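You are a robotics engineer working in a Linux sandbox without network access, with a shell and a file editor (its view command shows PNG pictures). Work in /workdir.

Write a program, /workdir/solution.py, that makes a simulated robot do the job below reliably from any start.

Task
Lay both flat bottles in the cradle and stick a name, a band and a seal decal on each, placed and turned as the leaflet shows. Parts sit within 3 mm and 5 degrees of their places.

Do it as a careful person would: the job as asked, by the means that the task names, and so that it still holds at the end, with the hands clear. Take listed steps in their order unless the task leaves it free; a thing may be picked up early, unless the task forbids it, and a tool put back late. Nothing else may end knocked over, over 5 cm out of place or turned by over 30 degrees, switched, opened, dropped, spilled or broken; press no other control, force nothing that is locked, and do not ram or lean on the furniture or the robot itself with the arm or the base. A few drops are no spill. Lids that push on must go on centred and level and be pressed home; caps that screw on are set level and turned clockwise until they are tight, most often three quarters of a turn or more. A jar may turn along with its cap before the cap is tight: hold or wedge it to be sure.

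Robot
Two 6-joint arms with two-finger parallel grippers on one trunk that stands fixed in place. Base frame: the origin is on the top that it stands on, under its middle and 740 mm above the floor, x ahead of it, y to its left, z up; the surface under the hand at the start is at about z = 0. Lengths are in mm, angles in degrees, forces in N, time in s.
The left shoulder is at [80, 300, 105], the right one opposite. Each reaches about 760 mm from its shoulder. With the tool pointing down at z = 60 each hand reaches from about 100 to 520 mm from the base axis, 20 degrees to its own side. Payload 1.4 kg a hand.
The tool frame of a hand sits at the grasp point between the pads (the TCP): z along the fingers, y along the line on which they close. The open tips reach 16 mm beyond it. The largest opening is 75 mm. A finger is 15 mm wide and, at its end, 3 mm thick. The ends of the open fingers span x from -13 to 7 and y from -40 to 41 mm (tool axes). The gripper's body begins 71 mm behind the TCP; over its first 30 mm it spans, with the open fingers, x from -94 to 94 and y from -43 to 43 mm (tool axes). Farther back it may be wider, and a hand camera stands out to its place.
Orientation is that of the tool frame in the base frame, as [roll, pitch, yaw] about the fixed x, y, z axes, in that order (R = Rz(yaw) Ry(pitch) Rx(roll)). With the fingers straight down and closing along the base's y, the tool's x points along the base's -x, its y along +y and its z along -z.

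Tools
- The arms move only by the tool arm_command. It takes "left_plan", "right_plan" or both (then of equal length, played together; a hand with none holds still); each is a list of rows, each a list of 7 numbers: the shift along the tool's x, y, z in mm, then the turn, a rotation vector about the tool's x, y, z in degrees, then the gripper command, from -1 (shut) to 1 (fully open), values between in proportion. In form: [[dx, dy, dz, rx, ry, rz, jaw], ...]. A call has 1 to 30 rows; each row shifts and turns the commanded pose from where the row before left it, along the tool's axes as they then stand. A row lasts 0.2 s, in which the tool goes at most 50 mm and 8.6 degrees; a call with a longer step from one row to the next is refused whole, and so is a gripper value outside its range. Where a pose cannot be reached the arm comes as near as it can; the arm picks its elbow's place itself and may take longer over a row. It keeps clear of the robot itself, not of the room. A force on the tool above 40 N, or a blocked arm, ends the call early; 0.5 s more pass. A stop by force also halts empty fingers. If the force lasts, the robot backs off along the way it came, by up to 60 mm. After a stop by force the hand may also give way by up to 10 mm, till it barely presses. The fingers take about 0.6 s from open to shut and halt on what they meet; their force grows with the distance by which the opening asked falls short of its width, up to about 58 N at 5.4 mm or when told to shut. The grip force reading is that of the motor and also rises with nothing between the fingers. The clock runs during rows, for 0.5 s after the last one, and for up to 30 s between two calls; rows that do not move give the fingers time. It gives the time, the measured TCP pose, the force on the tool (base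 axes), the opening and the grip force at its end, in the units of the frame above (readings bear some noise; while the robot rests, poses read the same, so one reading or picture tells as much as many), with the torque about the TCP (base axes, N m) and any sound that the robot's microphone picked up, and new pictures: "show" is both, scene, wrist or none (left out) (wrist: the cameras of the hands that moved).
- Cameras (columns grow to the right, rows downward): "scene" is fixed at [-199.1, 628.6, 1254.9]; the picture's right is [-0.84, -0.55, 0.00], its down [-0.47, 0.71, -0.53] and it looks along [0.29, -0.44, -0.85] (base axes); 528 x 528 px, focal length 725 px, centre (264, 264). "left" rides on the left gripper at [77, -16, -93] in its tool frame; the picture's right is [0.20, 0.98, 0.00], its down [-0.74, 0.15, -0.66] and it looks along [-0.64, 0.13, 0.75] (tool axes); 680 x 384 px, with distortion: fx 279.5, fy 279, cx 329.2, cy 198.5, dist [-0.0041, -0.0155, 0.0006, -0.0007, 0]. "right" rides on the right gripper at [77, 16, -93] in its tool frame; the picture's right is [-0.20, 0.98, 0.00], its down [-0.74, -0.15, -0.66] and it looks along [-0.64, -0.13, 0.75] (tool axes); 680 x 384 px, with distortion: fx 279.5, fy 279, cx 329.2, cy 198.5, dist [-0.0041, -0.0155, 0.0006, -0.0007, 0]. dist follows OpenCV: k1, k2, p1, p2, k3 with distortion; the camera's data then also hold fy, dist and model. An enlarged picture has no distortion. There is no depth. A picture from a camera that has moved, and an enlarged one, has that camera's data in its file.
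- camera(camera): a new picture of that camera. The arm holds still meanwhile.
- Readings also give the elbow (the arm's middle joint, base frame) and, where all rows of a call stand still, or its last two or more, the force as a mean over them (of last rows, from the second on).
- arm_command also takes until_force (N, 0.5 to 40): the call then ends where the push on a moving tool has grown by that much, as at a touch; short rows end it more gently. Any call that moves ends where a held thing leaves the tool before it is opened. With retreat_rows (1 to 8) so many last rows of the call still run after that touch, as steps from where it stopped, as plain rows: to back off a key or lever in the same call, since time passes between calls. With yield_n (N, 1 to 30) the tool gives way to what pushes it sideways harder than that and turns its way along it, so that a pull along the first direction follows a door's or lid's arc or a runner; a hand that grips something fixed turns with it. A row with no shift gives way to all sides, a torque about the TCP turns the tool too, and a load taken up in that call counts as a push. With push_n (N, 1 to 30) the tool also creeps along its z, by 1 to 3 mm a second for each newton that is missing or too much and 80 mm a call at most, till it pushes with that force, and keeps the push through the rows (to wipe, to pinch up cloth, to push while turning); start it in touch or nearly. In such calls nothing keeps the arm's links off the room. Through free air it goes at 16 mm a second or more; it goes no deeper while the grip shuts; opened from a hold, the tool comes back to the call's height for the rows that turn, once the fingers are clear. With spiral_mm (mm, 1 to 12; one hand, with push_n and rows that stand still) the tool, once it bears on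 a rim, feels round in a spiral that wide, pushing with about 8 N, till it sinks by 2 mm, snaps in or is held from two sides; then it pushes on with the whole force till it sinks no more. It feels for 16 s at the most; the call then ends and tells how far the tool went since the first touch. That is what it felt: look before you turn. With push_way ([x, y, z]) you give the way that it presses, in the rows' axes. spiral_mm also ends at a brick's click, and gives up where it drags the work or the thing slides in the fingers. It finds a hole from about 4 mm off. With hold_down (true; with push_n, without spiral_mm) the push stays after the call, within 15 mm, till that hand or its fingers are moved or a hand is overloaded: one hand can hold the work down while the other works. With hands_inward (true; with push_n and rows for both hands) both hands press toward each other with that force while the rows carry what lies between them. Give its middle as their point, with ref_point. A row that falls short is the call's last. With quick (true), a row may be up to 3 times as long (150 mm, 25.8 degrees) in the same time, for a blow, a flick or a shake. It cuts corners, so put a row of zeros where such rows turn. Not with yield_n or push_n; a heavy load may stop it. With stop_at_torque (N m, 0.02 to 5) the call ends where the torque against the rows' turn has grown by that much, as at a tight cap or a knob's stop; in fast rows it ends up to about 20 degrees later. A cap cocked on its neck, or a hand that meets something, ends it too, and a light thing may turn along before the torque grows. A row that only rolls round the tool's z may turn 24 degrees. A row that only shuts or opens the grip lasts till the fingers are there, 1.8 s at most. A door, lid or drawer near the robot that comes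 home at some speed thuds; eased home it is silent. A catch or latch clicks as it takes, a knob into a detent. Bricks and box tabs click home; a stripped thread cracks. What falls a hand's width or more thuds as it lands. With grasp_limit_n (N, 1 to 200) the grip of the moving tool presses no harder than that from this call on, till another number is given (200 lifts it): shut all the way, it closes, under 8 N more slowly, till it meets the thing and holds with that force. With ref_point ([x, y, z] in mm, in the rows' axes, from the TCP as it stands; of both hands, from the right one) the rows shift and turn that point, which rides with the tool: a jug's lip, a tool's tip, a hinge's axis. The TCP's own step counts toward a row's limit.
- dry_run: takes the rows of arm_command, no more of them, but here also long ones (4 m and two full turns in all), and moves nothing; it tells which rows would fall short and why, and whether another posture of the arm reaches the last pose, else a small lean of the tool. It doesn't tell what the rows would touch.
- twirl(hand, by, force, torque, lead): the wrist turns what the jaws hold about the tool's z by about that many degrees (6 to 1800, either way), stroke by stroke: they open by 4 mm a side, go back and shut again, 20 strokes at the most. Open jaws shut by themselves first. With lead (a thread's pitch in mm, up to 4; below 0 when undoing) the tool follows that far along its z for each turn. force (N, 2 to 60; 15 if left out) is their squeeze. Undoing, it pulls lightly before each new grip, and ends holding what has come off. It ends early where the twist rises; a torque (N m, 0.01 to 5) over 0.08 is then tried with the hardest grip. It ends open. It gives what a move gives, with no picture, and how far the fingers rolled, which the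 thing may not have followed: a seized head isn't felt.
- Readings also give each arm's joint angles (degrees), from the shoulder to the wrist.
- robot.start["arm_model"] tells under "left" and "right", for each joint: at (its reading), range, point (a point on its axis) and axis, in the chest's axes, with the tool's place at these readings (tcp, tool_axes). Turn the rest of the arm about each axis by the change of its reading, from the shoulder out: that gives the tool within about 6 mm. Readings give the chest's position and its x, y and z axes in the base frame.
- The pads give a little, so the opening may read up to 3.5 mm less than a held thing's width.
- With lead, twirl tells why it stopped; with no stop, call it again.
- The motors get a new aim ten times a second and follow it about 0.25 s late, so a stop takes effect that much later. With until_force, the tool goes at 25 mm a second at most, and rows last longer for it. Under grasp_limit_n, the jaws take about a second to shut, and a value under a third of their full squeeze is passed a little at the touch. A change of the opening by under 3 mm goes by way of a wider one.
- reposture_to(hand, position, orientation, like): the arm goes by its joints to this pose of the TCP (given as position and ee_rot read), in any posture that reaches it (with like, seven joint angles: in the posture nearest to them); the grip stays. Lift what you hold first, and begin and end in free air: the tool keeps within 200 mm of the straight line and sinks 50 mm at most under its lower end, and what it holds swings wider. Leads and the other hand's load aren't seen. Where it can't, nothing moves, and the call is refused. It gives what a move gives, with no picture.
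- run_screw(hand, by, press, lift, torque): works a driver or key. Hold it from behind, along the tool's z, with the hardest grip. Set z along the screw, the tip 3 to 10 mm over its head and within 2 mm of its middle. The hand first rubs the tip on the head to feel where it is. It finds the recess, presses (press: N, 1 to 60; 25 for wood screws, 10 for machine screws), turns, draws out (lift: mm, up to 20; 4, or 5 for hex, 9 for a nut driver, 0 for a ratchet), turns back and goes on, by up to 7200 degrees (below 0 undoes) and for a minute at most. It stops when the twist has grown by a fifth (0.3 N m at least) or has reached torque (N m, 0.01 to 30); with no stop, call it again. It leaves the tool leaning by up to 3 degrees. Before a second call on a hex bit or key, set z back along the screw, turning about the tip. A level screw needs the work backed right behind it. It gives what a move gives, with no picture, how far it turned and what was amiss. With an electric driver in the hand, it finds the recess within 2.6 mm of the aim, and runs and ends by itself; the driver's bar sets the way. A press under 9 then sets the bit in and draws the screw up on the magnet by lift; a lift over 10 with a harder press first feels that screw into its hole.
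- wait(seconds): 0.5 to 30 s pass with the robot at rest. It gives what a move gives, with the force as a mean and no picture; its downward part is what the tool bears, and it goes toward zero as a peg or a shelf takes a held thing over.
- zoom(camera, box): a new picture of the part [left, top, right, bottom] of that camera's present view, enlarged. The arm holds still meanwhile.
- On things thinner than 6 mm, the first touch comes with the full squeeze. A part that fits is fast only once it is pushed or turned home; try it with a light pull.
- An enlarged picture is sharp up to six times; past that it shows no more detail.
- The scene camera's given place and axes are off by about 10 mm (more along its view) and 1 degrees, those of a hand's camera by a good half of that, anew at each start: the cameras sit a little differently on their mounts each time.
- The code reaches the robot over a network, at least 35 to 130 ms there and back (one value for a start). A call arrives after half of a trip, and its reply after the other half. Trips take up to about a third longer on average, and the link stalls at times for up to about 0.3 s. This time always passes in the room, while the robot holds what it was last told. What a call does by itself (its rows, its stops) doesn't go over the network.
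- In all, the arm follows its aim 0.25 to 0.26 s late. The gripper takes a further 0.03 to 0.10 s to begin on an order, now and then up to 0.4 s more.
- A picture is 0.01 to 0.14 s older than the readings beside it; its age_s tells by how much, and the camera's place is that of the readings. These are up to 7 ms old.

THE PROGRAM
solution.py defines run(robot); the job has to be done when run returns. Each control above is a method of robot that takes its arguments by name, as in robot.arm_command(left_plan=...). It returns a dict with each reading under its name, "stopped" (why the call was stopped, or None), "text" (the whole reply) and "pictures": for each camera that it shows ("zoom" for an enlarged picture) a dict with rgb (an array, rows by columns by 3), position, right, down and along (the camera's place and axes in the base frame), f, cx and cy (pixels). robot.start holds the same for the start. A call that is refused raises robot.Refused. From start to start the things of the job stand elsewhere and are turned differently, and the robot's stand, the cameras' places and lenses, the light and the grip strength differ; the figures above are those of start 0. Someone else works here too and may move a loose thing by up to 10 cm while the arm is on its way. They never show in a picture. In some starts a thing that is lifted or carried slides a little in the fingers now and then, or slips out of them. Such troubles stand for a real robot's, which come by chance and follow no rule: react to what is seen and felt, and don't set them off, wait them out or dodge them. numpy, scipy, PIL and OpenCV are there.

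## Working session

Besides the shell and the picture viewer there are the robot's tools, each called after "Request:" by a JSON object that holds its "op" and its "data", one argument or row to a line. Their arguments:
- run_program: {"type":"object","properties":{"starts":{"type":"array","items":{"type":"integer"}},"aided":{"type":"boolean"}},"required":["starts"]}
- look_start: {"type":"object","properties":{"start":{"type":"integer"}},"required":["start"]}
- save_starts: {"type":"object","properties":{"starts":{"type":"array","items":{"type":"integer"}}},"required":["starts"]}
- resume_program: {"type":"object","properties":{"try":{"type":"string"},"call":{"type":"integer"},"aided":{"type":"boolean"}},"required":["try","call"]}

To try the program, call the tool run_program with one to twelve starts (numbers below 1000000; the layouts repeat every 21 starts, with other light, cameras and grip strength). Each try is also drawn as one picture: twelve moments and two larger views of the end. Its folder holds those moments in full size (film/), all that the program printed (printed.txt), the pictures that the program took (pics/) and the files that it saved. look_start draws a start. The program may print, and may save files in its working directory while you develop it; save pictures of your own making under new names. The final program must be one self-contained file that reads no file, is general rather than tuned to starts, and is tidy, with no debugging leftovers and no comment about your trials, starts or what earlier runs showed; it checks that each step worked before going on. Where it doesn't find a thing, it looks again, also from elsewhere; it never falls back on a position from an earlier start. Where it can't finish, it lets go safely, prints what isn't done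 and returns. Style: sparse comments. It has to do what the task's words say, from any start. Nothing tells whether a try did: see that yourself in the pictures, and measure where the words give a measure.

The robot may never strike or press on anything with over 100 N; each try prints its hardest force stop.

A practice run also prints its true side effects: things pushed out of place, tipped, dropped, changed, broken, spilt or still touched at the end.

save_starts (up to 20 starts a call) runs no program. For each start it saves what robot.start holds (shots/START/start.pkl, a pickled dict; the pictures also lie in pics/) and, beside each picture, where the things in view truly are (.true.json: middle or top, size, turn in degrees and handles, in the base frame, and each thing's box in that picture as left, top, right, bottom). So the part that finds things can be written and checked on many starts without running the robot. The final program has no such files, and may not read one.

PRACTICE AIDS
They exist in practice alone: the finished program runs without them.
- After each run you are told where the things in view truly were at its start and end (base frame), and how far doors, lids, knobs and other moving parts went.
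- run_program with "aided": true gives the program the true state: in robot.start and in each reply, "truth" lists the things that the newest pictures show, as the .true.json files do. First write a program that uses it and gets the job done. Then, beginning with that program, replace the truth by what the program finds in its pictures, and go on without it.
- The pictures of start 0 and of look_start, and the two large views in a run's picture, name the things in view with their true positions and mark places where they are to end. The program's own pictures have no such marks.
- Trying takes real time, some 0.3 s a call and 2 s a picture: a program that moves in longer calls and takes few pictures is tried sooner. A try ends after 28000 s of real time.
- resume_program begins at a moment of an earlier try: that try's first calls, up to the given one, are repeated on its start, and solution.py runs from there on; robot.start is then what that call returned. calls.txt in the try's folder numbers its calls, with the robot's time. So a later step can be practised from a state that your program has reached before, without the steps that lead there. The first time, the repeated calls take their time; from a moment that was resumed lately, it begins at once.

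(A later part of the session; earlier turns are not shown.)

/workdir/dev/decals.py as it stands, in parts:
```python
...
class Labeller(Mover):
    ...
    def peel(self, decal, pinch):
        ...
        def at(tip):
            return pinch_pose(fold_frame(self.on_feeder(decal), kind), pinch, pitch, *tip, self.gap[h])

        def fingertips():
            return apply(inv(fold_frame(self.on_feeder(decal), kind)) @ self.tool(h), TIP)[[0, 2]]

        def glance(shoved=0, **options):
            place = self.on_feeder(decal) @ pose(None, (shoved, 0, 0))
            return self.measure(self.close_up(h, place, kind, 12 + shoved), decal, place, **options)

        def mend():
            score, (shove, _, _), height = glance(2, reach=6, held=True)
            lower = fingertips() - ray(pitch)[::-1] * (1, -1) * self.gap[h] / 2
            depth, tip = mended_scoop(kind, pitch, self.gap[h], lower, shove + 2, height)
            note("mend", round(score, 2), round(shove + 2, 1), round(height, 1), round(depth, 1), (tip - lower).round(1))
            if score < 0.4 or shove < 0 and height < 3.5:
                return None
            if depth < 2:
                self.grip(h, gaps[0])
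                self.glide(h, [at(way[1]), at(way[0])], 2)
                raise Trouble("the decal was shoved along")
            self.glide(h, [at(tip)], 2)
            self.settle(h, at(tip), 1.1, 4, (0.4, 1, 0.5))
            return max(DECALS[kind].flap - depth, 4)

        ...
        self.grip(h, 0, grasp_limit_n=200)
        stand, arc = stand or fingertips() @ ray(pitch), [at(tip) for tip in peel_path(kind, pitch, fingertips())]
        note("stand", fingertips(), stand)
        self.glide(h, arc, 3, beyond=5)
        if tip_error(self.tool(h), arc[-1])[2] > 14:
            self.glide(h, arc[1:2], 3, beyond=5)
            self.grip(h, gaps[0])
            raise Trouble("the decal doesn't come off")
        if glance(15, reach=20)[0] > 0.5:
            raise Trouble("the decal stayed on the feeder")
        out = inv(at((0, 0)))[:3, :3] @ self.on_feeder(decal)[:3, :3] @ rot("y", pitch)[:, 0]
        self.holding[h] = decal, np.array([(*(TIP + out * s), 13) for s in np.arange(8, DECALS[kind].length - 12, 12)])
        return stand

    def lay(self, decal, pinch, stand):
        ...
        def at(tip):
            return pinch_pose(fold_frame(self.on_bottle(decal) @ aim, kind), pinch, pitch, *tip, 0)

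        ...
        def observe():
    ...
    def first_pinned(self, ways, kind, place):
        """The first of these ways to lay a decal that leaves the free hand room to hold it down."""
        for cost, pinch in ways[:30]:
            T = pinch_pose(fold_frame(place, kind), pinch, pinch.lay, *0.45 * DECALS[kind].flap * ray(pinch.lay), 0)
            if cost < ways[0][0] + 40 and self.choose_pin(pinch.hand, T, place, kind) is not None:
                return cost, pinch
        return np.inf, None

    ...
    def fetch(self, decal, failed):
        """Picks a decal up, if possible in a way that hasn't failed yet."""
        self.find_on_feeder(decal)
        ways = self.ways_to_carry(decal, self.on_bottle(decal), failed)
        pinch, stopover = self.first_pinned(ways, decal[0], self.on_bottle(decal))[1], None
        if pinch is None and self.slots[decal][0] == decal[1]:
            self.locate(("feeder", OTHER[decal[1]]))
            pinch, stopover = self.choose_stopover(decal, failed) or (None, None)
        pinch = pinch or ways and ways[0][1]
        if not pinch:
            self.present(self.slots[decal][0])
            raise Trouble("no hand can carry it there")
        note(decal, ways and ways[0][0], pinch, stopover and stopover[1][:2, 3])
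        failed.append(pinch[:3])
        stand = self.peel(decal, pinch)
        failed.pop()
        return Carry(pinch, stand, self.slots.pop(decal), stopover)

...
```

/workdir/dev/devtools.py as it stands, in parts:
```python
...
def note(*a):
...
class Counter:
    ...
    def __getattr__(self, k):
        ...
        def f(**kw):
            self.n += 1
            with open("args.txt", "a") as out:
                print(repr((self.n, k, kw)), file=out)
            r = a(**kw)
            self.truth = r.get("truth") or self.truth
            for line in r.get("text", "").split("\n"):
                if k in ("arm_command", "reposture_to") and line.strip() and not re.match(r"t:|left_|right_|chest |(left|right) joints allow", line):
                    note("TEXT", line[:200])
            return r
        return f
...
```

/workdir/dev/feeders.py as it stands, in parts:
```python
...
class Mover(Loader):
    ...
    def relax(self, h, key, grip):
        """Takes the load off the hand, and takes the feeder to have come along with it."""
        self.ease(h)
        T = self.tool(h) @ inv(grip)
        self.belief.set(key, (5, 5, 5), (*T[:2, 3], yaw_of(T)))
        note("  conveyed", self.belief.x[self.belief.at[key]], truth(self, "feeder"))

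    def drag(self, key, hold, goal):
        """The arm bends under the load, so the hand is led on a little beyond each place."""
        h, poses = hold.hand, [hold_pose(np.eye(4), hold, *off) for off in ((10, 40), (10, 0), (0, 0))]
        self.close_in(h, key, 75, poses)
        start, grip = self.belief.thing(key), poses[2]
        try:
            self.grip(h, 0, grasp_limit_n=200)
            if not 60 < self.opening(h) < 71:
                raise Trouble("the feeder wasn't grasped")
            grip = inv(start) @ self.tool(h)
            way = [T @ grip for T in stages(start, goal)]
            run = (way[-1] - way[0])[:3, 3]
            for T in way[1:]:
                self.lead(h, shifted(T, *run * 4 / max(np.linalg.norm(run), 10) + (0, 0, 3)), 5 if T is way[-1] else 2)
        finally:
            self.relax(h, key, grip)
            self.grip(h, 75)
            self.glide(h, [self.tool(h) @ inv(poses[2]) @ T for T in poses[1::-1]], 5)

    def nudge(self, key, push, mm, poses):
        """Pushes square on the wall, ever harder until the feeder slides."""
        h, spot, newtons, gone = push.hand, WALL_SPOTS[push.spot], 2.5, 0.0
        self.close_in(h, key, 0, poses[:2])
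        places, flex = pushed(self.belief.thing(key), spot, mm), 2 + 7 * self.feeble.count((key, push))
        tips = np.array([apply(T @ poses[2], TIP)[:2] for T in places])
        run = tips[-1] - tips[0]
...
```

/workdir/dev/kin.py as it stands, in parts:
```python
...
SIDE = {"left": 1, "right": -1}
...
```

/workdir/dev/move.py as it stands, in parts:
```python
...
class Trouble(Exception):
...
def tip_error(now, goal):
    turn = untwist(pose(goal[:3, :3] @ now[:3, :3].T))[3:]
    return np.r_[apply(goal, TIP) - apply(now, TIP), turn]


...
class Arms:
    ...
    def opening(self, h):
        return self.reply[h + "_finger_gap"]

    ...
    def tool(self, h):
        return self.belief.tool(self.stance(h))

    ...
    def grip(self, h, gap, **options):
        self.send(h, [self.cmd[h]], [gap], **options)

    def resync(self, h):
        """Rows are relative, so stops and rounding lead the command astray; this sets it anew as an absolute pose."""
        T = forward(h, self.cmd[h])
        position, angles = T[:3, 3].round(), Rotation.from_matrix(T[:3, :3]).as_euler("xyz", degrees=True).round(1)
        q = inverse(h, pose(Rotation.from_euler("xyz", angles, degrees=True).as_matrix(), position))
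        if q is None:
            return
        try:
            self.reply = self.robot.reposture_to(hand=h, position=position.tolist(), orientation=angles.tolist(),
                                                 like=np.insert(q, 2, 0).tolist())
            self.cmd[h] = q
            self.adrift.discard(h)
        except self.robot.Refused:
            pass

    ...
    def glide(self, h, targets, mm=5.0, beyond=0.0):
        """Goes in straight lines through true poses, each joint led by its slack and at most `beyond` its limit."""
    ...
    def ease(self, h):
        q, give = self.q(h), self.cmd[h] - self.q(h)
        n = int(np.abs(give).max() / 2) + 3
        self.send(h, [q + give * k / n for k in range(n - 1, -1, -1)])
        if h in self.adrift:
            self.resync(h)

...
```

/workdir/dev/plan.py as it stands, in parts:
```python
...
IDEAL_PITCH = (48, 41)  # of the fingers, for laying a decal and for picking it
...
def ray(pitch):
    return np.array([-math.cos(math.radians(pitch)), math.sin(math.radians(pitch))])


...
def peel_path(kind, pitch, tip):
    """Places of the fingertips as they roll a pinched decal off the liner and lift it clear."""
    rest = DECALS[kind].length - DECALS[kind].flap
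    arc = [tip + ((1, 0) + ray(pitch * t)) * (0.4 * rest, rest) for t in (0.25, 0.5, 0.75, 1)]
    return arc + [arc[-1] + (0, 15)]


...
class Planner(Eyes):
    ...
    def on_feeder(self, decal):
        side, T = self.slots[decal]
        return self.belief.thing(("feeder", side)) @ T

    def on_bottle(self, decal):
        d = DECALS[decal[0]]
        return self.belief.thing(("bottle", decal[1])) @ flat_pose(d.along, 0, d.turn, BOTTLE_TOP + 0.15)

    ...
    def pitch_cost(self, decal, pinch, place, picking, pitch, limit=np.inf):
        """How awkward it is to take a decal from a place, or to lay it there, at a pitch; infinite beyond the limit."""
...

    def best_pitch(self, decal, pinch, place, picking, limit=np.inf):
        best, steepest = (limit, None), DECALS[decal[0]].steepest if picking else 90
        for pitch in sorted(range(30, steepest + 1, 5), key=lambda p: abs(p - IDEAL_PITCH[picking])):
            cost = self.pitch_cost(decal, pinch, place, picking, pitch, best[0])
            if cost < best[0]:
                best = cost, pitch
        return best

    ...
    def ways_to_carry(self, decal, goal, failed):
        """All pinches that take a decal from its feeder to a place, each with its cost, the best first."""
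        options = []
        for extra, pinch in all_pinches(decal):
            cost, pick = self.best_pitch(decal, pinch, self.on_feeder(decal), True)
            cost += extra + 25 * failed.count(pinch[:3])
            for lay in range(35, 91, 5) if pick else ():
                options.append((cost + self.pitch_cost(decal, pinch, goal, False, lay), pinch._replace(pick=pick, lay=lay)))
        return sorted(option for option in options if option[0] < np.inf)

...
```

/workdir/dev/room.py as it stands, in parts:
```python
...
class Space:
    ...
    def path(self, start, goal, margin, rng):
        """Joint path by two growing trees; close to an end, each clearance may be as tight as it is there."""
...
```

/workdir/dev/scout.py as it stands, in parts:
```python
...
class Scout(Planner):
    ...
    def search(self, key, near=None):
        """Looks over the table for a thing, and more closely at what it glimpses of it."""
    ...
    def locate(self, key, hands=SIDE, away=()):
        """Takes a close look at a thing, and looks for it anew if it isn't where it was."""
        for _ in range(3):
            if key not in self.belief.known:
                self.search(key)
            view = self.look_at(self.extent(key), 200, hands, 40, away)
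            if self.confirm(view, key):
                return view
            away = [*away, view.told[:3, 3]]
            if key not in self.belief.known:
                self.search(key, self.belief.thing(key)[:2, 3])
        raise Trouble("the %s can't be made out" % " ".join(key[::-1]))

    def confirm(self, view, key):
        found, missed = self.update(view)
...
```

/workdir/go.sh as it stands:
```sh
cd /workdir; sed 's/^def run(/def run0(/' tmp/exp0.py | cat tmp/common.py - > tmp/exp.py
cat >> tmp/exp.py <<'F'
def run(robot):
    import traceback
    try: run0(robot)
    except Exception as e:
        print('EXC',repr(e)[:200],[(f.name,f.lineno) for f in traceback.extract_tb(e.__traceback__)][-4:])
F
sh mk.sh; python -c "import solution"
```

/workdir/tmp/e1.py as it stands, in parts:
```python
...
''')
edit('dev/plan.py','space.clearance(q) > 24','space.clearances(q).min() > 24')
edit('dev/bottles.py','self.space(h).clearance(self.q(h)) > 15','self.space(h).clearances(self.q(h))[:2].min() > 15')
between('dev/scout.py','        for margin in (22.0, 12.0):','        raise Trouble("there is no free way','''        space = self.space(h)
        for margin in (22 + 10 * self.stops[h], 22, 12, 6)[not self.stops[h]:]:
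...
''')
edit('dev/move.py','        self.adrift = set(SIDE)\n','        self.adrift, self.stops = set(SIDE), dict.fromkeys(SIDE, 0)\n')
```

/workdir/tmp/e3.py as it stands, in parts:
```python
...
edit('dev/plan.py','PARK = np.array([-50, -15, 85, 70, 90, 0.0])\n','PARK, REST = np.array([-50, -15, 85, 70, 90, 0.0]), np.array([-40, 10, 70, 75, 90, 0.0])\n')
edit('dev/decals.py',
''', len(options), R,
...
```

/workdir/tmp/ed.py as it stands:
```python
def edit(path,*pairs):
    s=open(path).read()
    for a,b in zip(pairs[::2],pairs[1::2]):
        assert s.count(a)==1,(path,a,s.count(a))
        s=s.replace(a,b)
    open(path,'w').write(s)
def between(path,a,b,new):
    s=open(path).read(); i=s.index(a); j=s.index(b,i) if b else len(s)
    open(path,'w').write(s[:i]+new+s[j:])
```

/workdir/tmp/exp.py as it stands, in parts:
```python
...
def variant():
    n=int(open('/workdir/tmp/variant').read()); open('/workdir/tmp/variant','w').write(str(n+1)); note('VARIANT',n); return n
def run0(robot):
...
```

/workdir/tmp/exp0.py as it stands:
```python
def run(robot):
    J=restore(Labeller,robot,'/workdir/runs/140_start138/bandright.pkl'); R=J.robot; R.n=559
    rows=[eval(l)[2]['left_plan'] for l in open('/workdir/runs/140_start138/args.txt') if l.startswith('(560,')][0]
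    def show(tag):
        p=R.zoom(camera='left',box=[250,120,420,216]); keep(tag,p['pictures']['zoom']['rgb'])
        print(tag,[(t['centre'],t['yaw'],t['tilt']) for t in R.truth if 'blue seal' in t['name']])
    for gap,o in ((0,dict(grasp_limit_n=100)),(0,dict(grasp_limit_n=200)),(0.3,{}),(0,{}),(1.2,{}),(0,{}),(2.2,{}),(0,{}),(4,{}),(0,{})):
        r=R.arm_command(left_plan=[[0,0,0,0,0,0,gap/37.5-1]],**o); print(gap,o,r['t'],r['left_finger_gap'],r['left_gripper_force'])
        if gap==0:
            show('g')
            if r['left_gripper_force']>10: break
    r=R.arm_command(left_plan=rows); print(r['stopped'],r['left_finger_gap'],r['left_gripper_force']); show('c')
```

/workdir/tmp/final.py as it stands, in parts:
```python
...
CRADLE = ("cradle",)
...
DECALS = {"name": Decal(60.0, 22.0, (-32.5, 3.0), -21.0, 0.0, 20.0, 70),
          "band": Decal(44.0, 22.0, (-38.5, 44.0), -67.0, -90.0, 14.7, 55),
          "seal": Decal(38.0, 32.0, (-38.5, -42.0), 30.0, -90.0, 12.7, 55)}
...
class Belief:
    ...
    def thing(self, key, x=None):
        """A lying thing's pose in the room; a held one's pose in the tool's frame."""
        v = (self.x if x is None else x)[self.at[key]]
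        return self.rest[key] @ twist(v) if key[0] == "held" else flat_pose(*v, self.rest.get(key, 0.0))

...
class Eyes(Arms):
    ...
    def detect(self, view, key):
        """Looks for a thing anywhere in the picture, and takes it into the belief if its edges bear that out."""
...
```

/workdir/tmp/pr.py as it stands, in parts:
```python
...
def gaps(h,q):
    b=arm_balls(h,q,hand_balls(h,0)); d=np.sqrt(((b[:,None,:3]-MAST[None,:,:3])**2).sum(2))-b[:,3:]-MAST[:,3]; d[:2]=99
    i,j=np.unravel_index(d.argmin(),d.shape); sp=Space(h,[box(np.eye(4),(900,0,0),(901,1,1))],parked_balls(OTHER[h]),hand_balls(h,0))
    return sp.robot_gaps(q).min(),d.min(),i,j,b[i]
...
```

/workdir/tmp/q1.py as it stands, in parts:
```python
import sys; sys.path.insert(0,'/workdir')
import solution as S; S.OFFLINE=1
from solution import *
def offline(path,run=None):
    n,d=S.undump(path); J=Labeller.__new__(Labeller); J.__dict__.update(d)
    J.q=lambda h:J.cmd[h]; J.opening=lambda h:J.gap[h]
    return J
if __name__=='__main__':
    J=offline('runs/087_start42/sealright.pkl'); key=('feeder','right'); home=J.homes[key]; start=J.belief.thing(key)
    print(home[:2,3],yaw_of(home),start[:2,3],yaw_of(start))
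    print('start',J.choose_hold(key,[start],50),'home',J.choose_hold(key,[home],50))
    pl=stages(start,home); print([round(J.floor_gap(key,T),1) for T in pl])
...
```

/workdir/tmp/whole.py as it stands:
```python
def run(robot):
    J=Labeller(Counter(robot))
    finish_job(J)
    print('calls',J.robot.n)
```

```bash
cd /workdir; cat > tmp/e2.py <<'E'
import sys; sys.path.insert(0,'/workdir/tmp')
from ed import *
edit('dev/move.py','''    def resync(self, h):''','''    def firm(self, h):
        return self.reply[h + "_gripper_force"] > 8

    def squeeze(self, h):
        """Takes a slack pinch anew; what is pinched has to lie on something meanwhile."""
        for _ in range(6):
            if not self.firm(h):
                note("TROUBLE slack pinch", self.opening(h))
                self.grip(h, 4)
                self.grip(h, 0)
        return self.firm(h)

    def resync(self, h):''')
between('dev/decals.py','''        self.grip(h, 0, grasp_limit_n=200)
        stand, arc''','''        if glance(15, reach=20)''','''        self.grip(h, 0, grasp_limit_n=200)
        for left in (2, 1, 0):
            firm, shut = self.squeeze(h), fingertips()
            arc = [at(tip) for tip in peel_path(kind, pitch, shut)]
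            note("stand", fingertips(), stand or shut @ ray(pitch))
            if not firm or not left:
                self.grip(h, gaps[0])
                self.glide(h, [at(way[1]), at(way[0])], 2)
                raise Trouble("the fingers don't hold the decal")
            self.glide(h, arc, 3, beyond=5)
            if self.firm(h):
                break
            note("TROUBLE slack after peeling")
            self.glide(h, [*arc[-2::-1], at(shut)], 3, beyond=5)
        if tip_error(self.tool(h), arc[-1])[2] > 14:
            self.glide(h, arc[1:2], 3, beyond=5)
            self.grip(h, gaps[0])
            raise Trouble("the decal doesn't come off")
''')
edit('dev/decals.py','''DECALS[kind].length - 12, 12)])
        return stand
''','''DECALS[kind].length - 12, 12)])
        return stand or shut @ ray(pitch)
''','''            self.ease(h)
            offset, height = observe()
''','''            self.ease(h)
            self.squeeze(h)
            offset, height = observe()
''','failed.append(pinch[:3])','failed.append(pinch)')
edit('dev/plan.py','''    def best_pitch(self, decal, pinch, place, picking, limit=np.inf):
        best, steepest = (limit, None), DECALS[decal[0]].steepest if picking else 90
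        for pitch in sorted(range(30, steepest + 1, 5), key=lambda p: abs(p - IDEAL_PITCH[picking])):
            cost = self.pitch_cost(decal, pinch, place, picking, pitch, best[0])
''','''    def best_pitch(self, decal, pinch, place, picking, limit=np.inf, shunned=()):
        best, steepest = (limit, None), DECALS[decal[0]].steepest if picking else 90
        for pitch in sorted(range(30, steepest + 1, 5), key=lambda p: abs(p - IDEAL_PITCH[picking])):
            cost = self.pitch_cost(decal, pinch, place, picking, pitch, best[0]) + 20 * max(shunned.count(pitch) - 1, 0)
''','''            cost, pick = self.best_pitch(decal, pinch, self.on_feeder(decal), True)
            cost += extra + 25 * failed.count(pinch[:3])
''','''            tried = [other.pick for other in failed if other[:3] == pinch[:3]]
            cost, pick = self.best_pitch(decal, pinch, self.on_feeder(decal), True, shunned=tried)
            cost += extra + 25 * len(tried)
''')
edit('dev/scout.py','''        for _ in range(3):
            if key not in self.belief.known:
                self.search(key)
''','''        for look in range(4):
            if key not in self.belief.known:
                self.search(key)
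''','''                self.search(key, self.belief.thing(key)[:2, 3])
''','''                self.search(key, self.belief.thing(key)[:2, 3])
            elif look and key != CRADLE:
                self.detect(view, key)
''')
edit('dev/devtools.py','''            self.truth = r.get("truth") or self.truth
''','''            self.truth = r.get("truth") or self.truth
            for h in SIDE:
                if h + "_plan" in kw and kw[h + "_plan"][-1][6] == -1 and (r[h + "_gripper_force"] < 15 or 0.1 < r[h + "_finger_gap"] < 10):
                    note("WEAK", h, r[h + "_finger_gap"], r[h + "_gripper_force"], kw.get("grasp_limit_n"))
''')
E
python tmp/e2.py; sed -n '/    def peel/,/    def lay/p' dev/decals.py | tail -45; cat dev/feeders.py
```

```text
                self.glide(h, [at(way[1]), at(way[0])], 2)
                raise Trouble("the decal was shoved along")
            self.glide(h, [at(tip)], 2)
            self.settle(h, at(tip), 1.1, 4, (0.4, 1, 0.5))
            return max(DECALS[kind].flap - depth, 4)

        self.park(OTHER[h])
        self.grip(h, gaps[0])
        self.travel_to(h, at(way[0] + 22 * ray(pitch) + (0, 10)))
        for tip in (way[0] + 22 * ray(pitch), way[0]):
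            if not self.expect(h, key) and glance(reach=3)[0] < 0.5:
                raise Trouble("the feeder isn't where it was")
            self.reach(h, at(tip), 4, 1.2, 4)
        self.update(self.shoot(h))
        self.reach(h, at(way[1]), 2, 1.2)
        for gap in gaps[1:]:
            self.glide(h, [at(tip) for tip in way[2 if gap == gaps[1] else -1:]], 2)
            self.settle(h, at(way[-1]), 1.1, 8, (0.4, 1, 0.5))
            stand = None if gap else mend()
            self.grip(h, gap, grasp_limit_n=6)
        self.grip(h, 0, grasp_limit_n=200)
        for left in (2, 1, 0):
            firm, shut = self.squeeze(h), fingertips()
            arc = [at(tip) for tip in peel_path(kind, pitch, shut)]
            note("stand", fingertips(), stand or shut @ ray(pitch))
            if not firm or not left:
                self.grip(h, gaps[0])
                self.glide(h, [at(way[1]), at(way[0])], 2)
                raise Trouble("the fingers don't hold the decal")
            self.glide(h, arc, 3, beyond=5)
            if self.firm(h):
                break
            note("TROUBLE slack after peeling")
            self.glide(h, [*arc[-2::-1], at(shut)], 3, beyond=5)
        if tip_error(self.tool(h), arc[-1])[2] > 14:
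            self.glide(h, arc[1:2], 3, beyond=5)
            self.grip(h, gaps[0])
            raise Trouble("the decal doesn't come off")
        if glance(15, reach=20)[0] > 0.5:
            raise Trouble("the decal stayed on the feeder")
        out = inv(at((0, 0)))[:3, :3] @ self.on_feeder(decal)[:3, :3] @ rot("y", pitch)[:, 0]
        self.holding[h] = decal, np.array([(*(TIP + out * s), 13) for s in np.arange(8, DECALS[kind].length - 12, 12)])
        return stand or shut @ ray(pitch)

    def lay(self, decal, pinch, stand):


# ---------------------------------------------------------------- the feeders

Hold = namedtuple("Hold", "hand end tilt")
Push = namedtuple("Push", "hand spot")
HOLDS = [Hold(h, end, tilt) for tilt in (55, 65, 45) for h in SIDE for end in (1, -1)]
FEEDER_FOOT = np.array([(x, y, 0) for x in np.linspace(-25, 39, 5) for y in np.linspace(-65, 65, 9)])
FEEDER_BRIM = np.array([(-62, y, 0) for y in (-45, -20, 5, 30, 55)] + [(-41, -66, 0), (-41, 66, 0)])
POSTS = np.array([(0, 0, 0, 45), (60, 300, 0, 55), (60, -300, 0, 55)])
# spots on a feeder's plain walls, their x pointing into it
WALL_SPOTS = [flat_pose(39.5, y, 180, 22) for y in (-47, 47)] + [
    flat_pose(x, 65 * end, -90 * end, 22) for x in (-13, 7, 27) for end in (1, -1)]
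MOST_LAG = np.array([6, 6, 6, 22, 22, 14])


def hold_pose(feeder, hold, out=0.0, back=0.0):
    """The fingers reach round one end of a feeder's body, under the plate that juts out over it."""
    depth, tilt = 34 - 0.3 * hold.tilt, math.radians(hold.tilt)
    height = min(40, 65 - (depth + 1) * math.tan(tilt) - 7 / math.cos(tilt))
    R = rot("z", -90 * hold.end) @ rot("y", 90 + hold.tilt) @ rot("z", 180)
    return feeder @ pose(R, (7, hold.end * (65 - depth + out), height) - R @ (TIP + (0, 0, back)))


def astray(T, home):
    """How far a thing is from its home, as a share of what still counts as in its place."""
    return max(np.divide(apart(T, home), (50, 30)))


def stages(start, goal):
    n = int(max(np.divide(apart(start, goal), (15, 8)))) + 1
    return [between(start, goal, k / n) for k in range(n + 1)]


def pushed(start, spot, mm):
    """Places through which a feeder goes as a fingertip pushes square on its wall at a spot."""
    places, way = [start], spot[:3, 0]
    turn = np.cross(spot[:3, 3] - (7, 0, 0), way)[2] / (63 + 23 * abs(way[1])) ** 2
    for _ in range(int(mm / 8)):
        places.append(places[-1] @ flat_pose(*8 * way[:2], math.degrees(8 * turn)))
    return places


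class Mover(Loader):
    """Slides a feeder to where its decals are in reach, and back again."""

    def __init__(self, robot):
        super().__init__(robot)
        self.homes, self.failed, self.feeble = {}, [], []

    def floor_gap(self, key, T):
        """How far a feeder at T keeps from all else on the table."""
        thing = self.belief.thing
        plots = [(thing(CRADLE), (-96, -112), (92, 112)), (thing(CRADLE), (135, -73), (165, 73))]
        plots += [(thing(CRADLE), (x - 13, -136), (x + 13, 136)) for x in (-60, 60)]
        plots += [(flat_pose(60, 300 * s, 0), (-40, -102), (40, 102)) for s in (1, -1)]
        plots.append((flat_pose(345, 0, 0), (0, -420), (300, 420)) if self.leaflet is None
                     else (self.leaflet, (-10, -218), (300, 218)))
        sizes = {"feeder": ((-62, -66), (41, 66)), "bottle": ((-87, -29), (87, 29))}
        plots += [(thing(other), *sizes[other[0]]) for other in self.things() if other not in (key, CRADLE)]
        gaps = [ball_gaps(np.c_[apply(T, FEEDER_BRIM), FEEDER_BRIM[:, 2]], POSTS).min()]
        for frame, low, high in plots:
            p = apply(inv(frame) @ T, FEEDER_FOOT)[:, :2]
            gaps.append(np.linalg.norm(np.maximum(np.maximum(low - p, p - high), 0), axis=1).min())
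        return min(gaps)

    def free_way(self, key, places):
        need = np.clip(self.floor_gap(key, places[0]) - 3, 0.5, 6)
        return all(self.floor_gap(key, T) > need for T in places[:0:-1])

    def choose_hold(self, key, places, limit, holds=HOLDS):
        """The least awkward hold in which a hand can take a feeder through the places, and its cost."""
        best = (limit, None)
        for hold in holds:
            steps = [(hold_pose(T, hold, *off), 75) for T in places for off in ((0, 0), (10, 40))]
            strain = self.strain(hold.hand, steps, key) if best[0] > 0 and self.failed.count((key, hold)) < 2 else None
            if strain is not None and strain < best[0]:
                best = strain, hold
        return best

    def lead(self, h, T, tries):
        """Drives a loaded arm to a true pose by leading it the more the farther it stays behind."""
        for _ in range(tries):
            q, miss = self.q(h), tip_error(self.tool(h), T)
            note("   lead", miss.round(1), (self.cmd[h] - q).round(1), self.reply[h + "_ft_force"])
            if np.linalg.norm(miss[:3]) < 4 and abs(miss[5]) < 3:
                break
            lag = np.clip(self.cmd[h] - q + np.clip(self.belief.joints(h, T) - q, -5, 5), -MOST_LAG, MOST_LAG)
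            if not self.follow(h, [self.cmd[h], np.clip(q + lag, LIMITS[:, 0] + 1, LIMITS[:, 1] - 1)], 6):
                raise Trouble("the feeder doesn't slide")

    def close_in(self, h, key, gap, poses):
        """Goes through tool poses given in a feeder's frame, with a look before each."""
        self.park(OTHER[h])
        self.grip(h, gap)
        self.travel_to(h, self.belief.thing(key) @ poses[0])
        if not self.expect(h, key):
            raise Trouble("the feeder can't be made out")
        self.reach(h, self.belief.thing(key) @ poses[0], 4, 1.5, 3)
        for k in range(1, len(poses)):
            feeder = self.belief.thing(key)
            try:
                self.expect(h, key)
                if self.reach(h, self.belief.thing(key) @ poses[k], 4, 1.5, 3) > 5:
                    raise Trouble("the hand doesn't get to the feeder")
            except Trouble:
                self.glide(h, [feeder @ T for T in poses[k - 1::-1]], 5)
                raise
        self.homes.setdefault(key, self.belief.thing(key))

    def relax(self, h, key, grip):
        """Takes the load off the hand, and takes the feeder to have come along with it."""
        self.ease(h)
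        T = self.tool(h) @ inv(grip)
        self.belief.set(key, (5, 5, 5), (*T[:2, 3], yaw_of(T)))
        note("  conveyed", self.belief.x[self.belief.at[key]], truth(self, "feeder"))

    def drag(self, key, hold, goal):
        """The arm bends under the load, so the hand is led on a little beyond each place."""
        h, poses = hold.hand, [hold_pose(np.eye(4), hold, *off) for off in ((10, 40), (10, 0), (0, 0))]
        self.close_in(h, key, 75, poses)
        start, grip = self.belief.thing(key), poses[2]
        try:
            self.grip(h, 0, grasp_limit_n=200)
            if not 60 < self.opening(h) < 71:
                raise Trouble("the feeder wasn't grasped")
            grip = inv(start) @ self.tool(h)
            way = [T @ grip for T in stages(start, goal)]
            run = (way[-1] - way[0])[:3, 3]
            for T in way[1:]:
                self.lead(h, shifted(T, *run * 4 / max(np.linalg.norm(run), 10) + (0, 0, 3)), 5 if T is way[-1] else 2)
        finally:
            self.relax(h, key, grip)
            self.grip(h, 75)
            self.glide(h, [self.tool(h) @ inv(poses[2]) @ T for T in poses[1::-1]], 5)

    def nudge(self, key, push, mm, poses):
        """Pushes square on the wall, ever harder until the feeder slides."""
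        h, spot, newtons, gone = push.hand, WALL_SPOTS[push.spot], 2.5, 0.0
        self.close_in(h, key, 0, poses[:2])
        places, flex = pushed(self.belief.thing(key), spot, mm), 2 + 7 * self.feeble.count((key, push))
        tips = np.array([apply(T @ poses[2], TIP)[:2] for T in places])
        run = tips[-1] - tips[0]
        try:
            for _ in range(22):
                tip = apply(self.tool(h), TIP)[:2]
                k = int(np.argmin(np.linalg.norm(tips - tip, axis=1)))
                before, gone = gone, (tip - tips[0]) @ run / np.linalg.norm(run)
                note("   push", round(gone), k, (tip - tips[k]).round(), newtons, self.reply[h + "_ft_force"], tip_error(self.tool(h), places[k] @ poses[2])[2:].round(1))
                if gone > np.linalg.norm(run) + flex - 3 or np.linalg.norm(tip - tips[k]) > 18 + flex:
                    break
                newtons = min(newtons + 1.5 * (gone - before < 3), 21)
                force = newtons * (places[k] @ spot)[:3, 0]
                q = self.belief.joints(h, shifted(places[k] @ poses[2], *tip - tips[k]))
                if not self.follow(h, [self.cmd[h], bearing(h, q, force)], 6):
                    raise Trouble("the feeder doesn't slide")
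        finally:
            self.relax(h, key, poses[2])
            self.glide(h, [self.tool(h) @ inv(poses[2]) @ T for T in poses[1::-1]], 5)

    def slide(self, step, key, how, *arguments):
        """Drags or pushes a feeder, finds it anew, and notes the ways that don't move it."""
        before, tried = self.belief.thing(key), []
        try:
            step(key, how, *arguments)
            tried.append((key, how))
        except Trouble as trouble:
            note("TROUBLE", trouble)
            self.free_hands()
        view = self.look_at(self.extent(key), 240, steep=40)
        self.belief.forget(key)
        self.scan(view, [key])
        self.locate(key)
        note("slid", how, np.array(apart(before, self.belief.thing(key))), self.belief.x[self.belief.at[key]], truth(self, "feeder"))
        if sum(apart(before, self.belief.thing(key))) < 7:
            self.failed.append((key, how))
            self.feeble += tried

    def choose_touch(self, key, spot, places):
        """A hand, and its poses in the feeder's frame on the way to pushing at a spot."""
        options = []
        for h, lean, roll, tilt in itertools.product(SIDE, (0, 20, -20), (0, 90, -90, 45, -45), (14, 22)):
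            R = rot("x", lean) @ rot("y", 180 - tilt) @ rot("z", 180 + roll)
            poses = [spot @ pose(R, off - R @ TIP) for off in ((-26, 0, 62), (-12, 0, 0), (-4, 0, 0))]
            strains = [self.supposing(key, T, self.strain, h, [(T @ P, 0) for P in poses[:2]]) for T in places]
            if None not in strains and max(strains) < 14:
                options.append((max(strains) + 0.2 * abs(lean), len(options), h, poses))
        return min(options)[2:] if options else None

    def choose_push(self, key, reach):
        """How to push a feeder that stands too near an arm's foot toward where that arm can get hold of it."""
        start, hold, goals = self.belief.thing(key), Hold(key[1], SIDE[key[1]], 60), []
        for x, y, yaw in itertools.product(range(-45, 46, 15), range(-60, 61, 15), range(-48, 13, 12)):
            T = flat_pose(start[0, 3] + x, start[1, 3] + y, yaw * hold.end)
            if self.floor_gap(key, T) > 6 and self.choose_hold(key, [T], 7, [hold])[1]:
                goals.append((*T[:2, 3], yaw_of(T)))
        spots = [n for n, spot in enumerate(WALL_SPOTS) if self.choose_touch(key, spot, [start])
                 and sum(self.failed.count((key, Push(h, n))) for h in SIDE) < 3]

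        def rest(plan):
            T = plan[-1][0][-1]
            return np.linalg.norm((np.array(goals) - (*T[:2, 3], yaw_of(T))) * (1, 1, 1.5), axis=1).min()

        def cost(plan):
            tight = sum(max(15 - self.floor_gap(key, places[-1]), 0) for places, *_ in plan)
            return max(rest(plan), 8) + sum(2 + len(places) / 2 for places, *_ in plan) + tight / 3

        def longer(plan):
            T = plan[-1][0][-1] if plan else start
            ways = [(pushed(T, WALL_SPOTS[n], mm + 8), n, mm) for n in spots for mm in (8, 16, 24, 32)]
            return [plan + [(places[:-1], n, mm)] for places, n, mm in ways if self.free_way(key, places)]

        plans, beam = [], [[]]
        for _ in range(3 if goals else 0):
            beam = sorted((more for plan in beam for more in longer(plan)), key=cost)[:10]
            plans += [plan for plan in beam if rest(plan) < reach]
        for (places, n, mm), *_ in sorted(plans, key=cost):
            touch = self.choose_touch(key, WALL_SPOTS[n], places[-1:] + [start])
            if touch:
                note("nudge", touch[0], WALL_SPOTS[n][:2, 3], mm, places[-1][:2, 3], yaw_of(places[-1]))
                return Push(touch[0], n), mm, touch[1]
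        return None

    def effort(self, lays, limit):
        """What it costs to take the decals from their feeder to the bottle; infinite beyond the limit."""
        total = sum(ways[0][0] for ways in lays.values())
        for decal, ways in lays.items():
            cost, pinch = self.choose_pinch(decal, ways, limit - total + ways[0][0])
            if pinch is None:
                return np.inf
            total += cost - ways[0][0]
        return total

    def better_place(self, key, lays, limit, strain):
        start, goals, best = self.belief.thing(key), [], (limit, None, None)
        for x, y, yaw in itertools.product(range(210, 345, 20), range(-75, 76, 25), range(-36, 37, 12)):
            goal = flat_pose(x, start[1, 3] + y, yaw)
            goals.append((np.dot(apart(start, goal), (0.08, 0.12)), goal))
        for price, goal in sorted(goals, key=lambda g: g[0]):
            places = stages(start, goal)
            if self.floor_gap(key, goal) > 12:
                cost = price + self.supposing(key, goal, self.effort, lays, best[0] - price)
                if cost < best[0] and self.free_way(key, places):
                    hold = self.choose_hold(key, [start, between(start, goal, 0.5), goal], strain)[1]
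                    misses = [shifted(goal, x, y) for x in (-10, 10) for y in (-10, 10)]
                    cost += 0.6 * self.choose_hold(key, misses, 50)[0] if hold else np.inf
                    if cost < best[0]:
                        best = cost, hold, goal
        note("better place", best[0], best[1], best[2] is not None and (best[2][:2, 3], yaw_of(best[2])))
        return best[1:]

    def present(self, side):
        """Slides a feeder to a better place if its decals are out of reach or hard to get at."""
        key = ("feeder", side)
        lays = {decal: self.ways_to_lay(decal) for decal, (feeder, _) in self.slots.items() if feeder == side}
        if not all(lays.values()):
            raise Trouble("no hand can reach the bottle")
        self.locate(key)
        for _ in range(10):
            effort = self.effort(lays, 300)
            strain, hold = self.choose_hold(key, [self.belief.thing(key)], 70)
            note("effort", side, effort, strain, self.belief.x[self.belief.at[key]])
            push = strain > 15 and effort > 170 and self.choose_push(key, effort / 12)
            if push:
                self.slide(self.nudge, key, *push)
                continue
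            if hold:
                hold, goal = self.better_place(key, lays, min(effort - 30 - 4 * strain, 250), strain + 12)
            if hold is None:
                return
            self.slide(self.drag, key, hold, goal)

    def put_back(self, key):
        """Slides a feeder back to where it stood, or as near to that as a hand can hold it. Tells if it is near."""
        home = self.homes[key]
        goals = [shifted(home @ flat_pose(0, 0, turn), x, y) for x in range(-30, 31, 6) for y in range(-30, 31, 10)
                 for turn in range(-20, 21, 5)]
        goals.sort(key=lambda T: astray(T, home) + 0.01 * sum(apart(T, home)))
        self.locate(key)
        for left in range(5, -1, -1):
            start = self.belief.thing(key)
            note("astray", key, astray(start, home))
            if astray(start, home) < 0.3 or not left:
                break
            least = self.choose_hold(key, [start], 50)[0]
            for limit, goal in itertools.product((4, 16) if astray(start, home) > 0.7 else (4,), goals):
                if astray(goal, home) < min(astray(start, home) - 0.15, 0.7):
                    hold = self.choose_hold(key, [start, between(start, goal, 0.5), goal], least + limit)[1]
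                    if hold and self.free_way(key, stages(start, goal)):
                        self.slide(self.drag, key, hold, goal)
                        break
            else:
                break
        return astray(start, home) < 0.9
```

```bash
cd /workdir; cat > tmp/e3.py <<'E'
import sys; sys.path.insert(0,'/workdir/tmp')
from ed import *
edit('dev/decals.py','''        def mend():
''','''        def back_out(reason):
            self.grip(h, gaps[0])
            self.glide(h, [at(way[1]), at(way[0])], 2)
            raise Trouble(reason)

        def mend():
''','''                self.grip(h, gaps[0])
                self.glide(h, [at(way[1]), at(way[0])], 2)
                raise Trouble("the decal was shoved along")
''','''                back_out("the decal was shoved along")
''')
between('dev/decals.py','''        for left in (2, 1, 0):
            firm, shut''','''            self.glide(h, arc, 3, beyond=5)
''','''        for attempt in itertools.count():
            if attempt > 2 or not self.squeeze(h):
                back_out("the fingers don't hold the decal")
            shut = fingertips()
            arc = [at(tip) for tip in peel_path(kind, pitch, shut)]
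            note("stand", fingertips(), stand or shut @ ray(pitch))
''')
E
python tmp/e3.py; cp tmp/whole.py tmp/exp0.py; sh go.sh; rm -rf dev_bak11; cp -r dev dev_bak11; python - <<'E'
import sys; sys.path.insert(0,'/workdir/tmp')
from q1 import *
J=offline('runs/140_start154/feeders.pkl'); d=('name','left')
f=[]
for k in range(4):
    w=J.ways_to_carry(d,J.on_bottle(d),f); c,p=J.first_pinned(w,'name',J.on_bottle(d)); print(round(c),p); f.append(p)
E
```

```text
pin 23 11
30 Pinch(hand='right', flip=1, skew=0, pick=55, lay=65)
pin 23 11
55 Pinch(hand='right', flip=1, skew=0, pick=55, lay=65)
pin 23 11
100 Pinch(hand='right', flip=1, skew=0, pick=55, lay=65)
pin 23 11
145 Pinch(hand='right', flip=1, skew=0, pick=55, lay=65)
```

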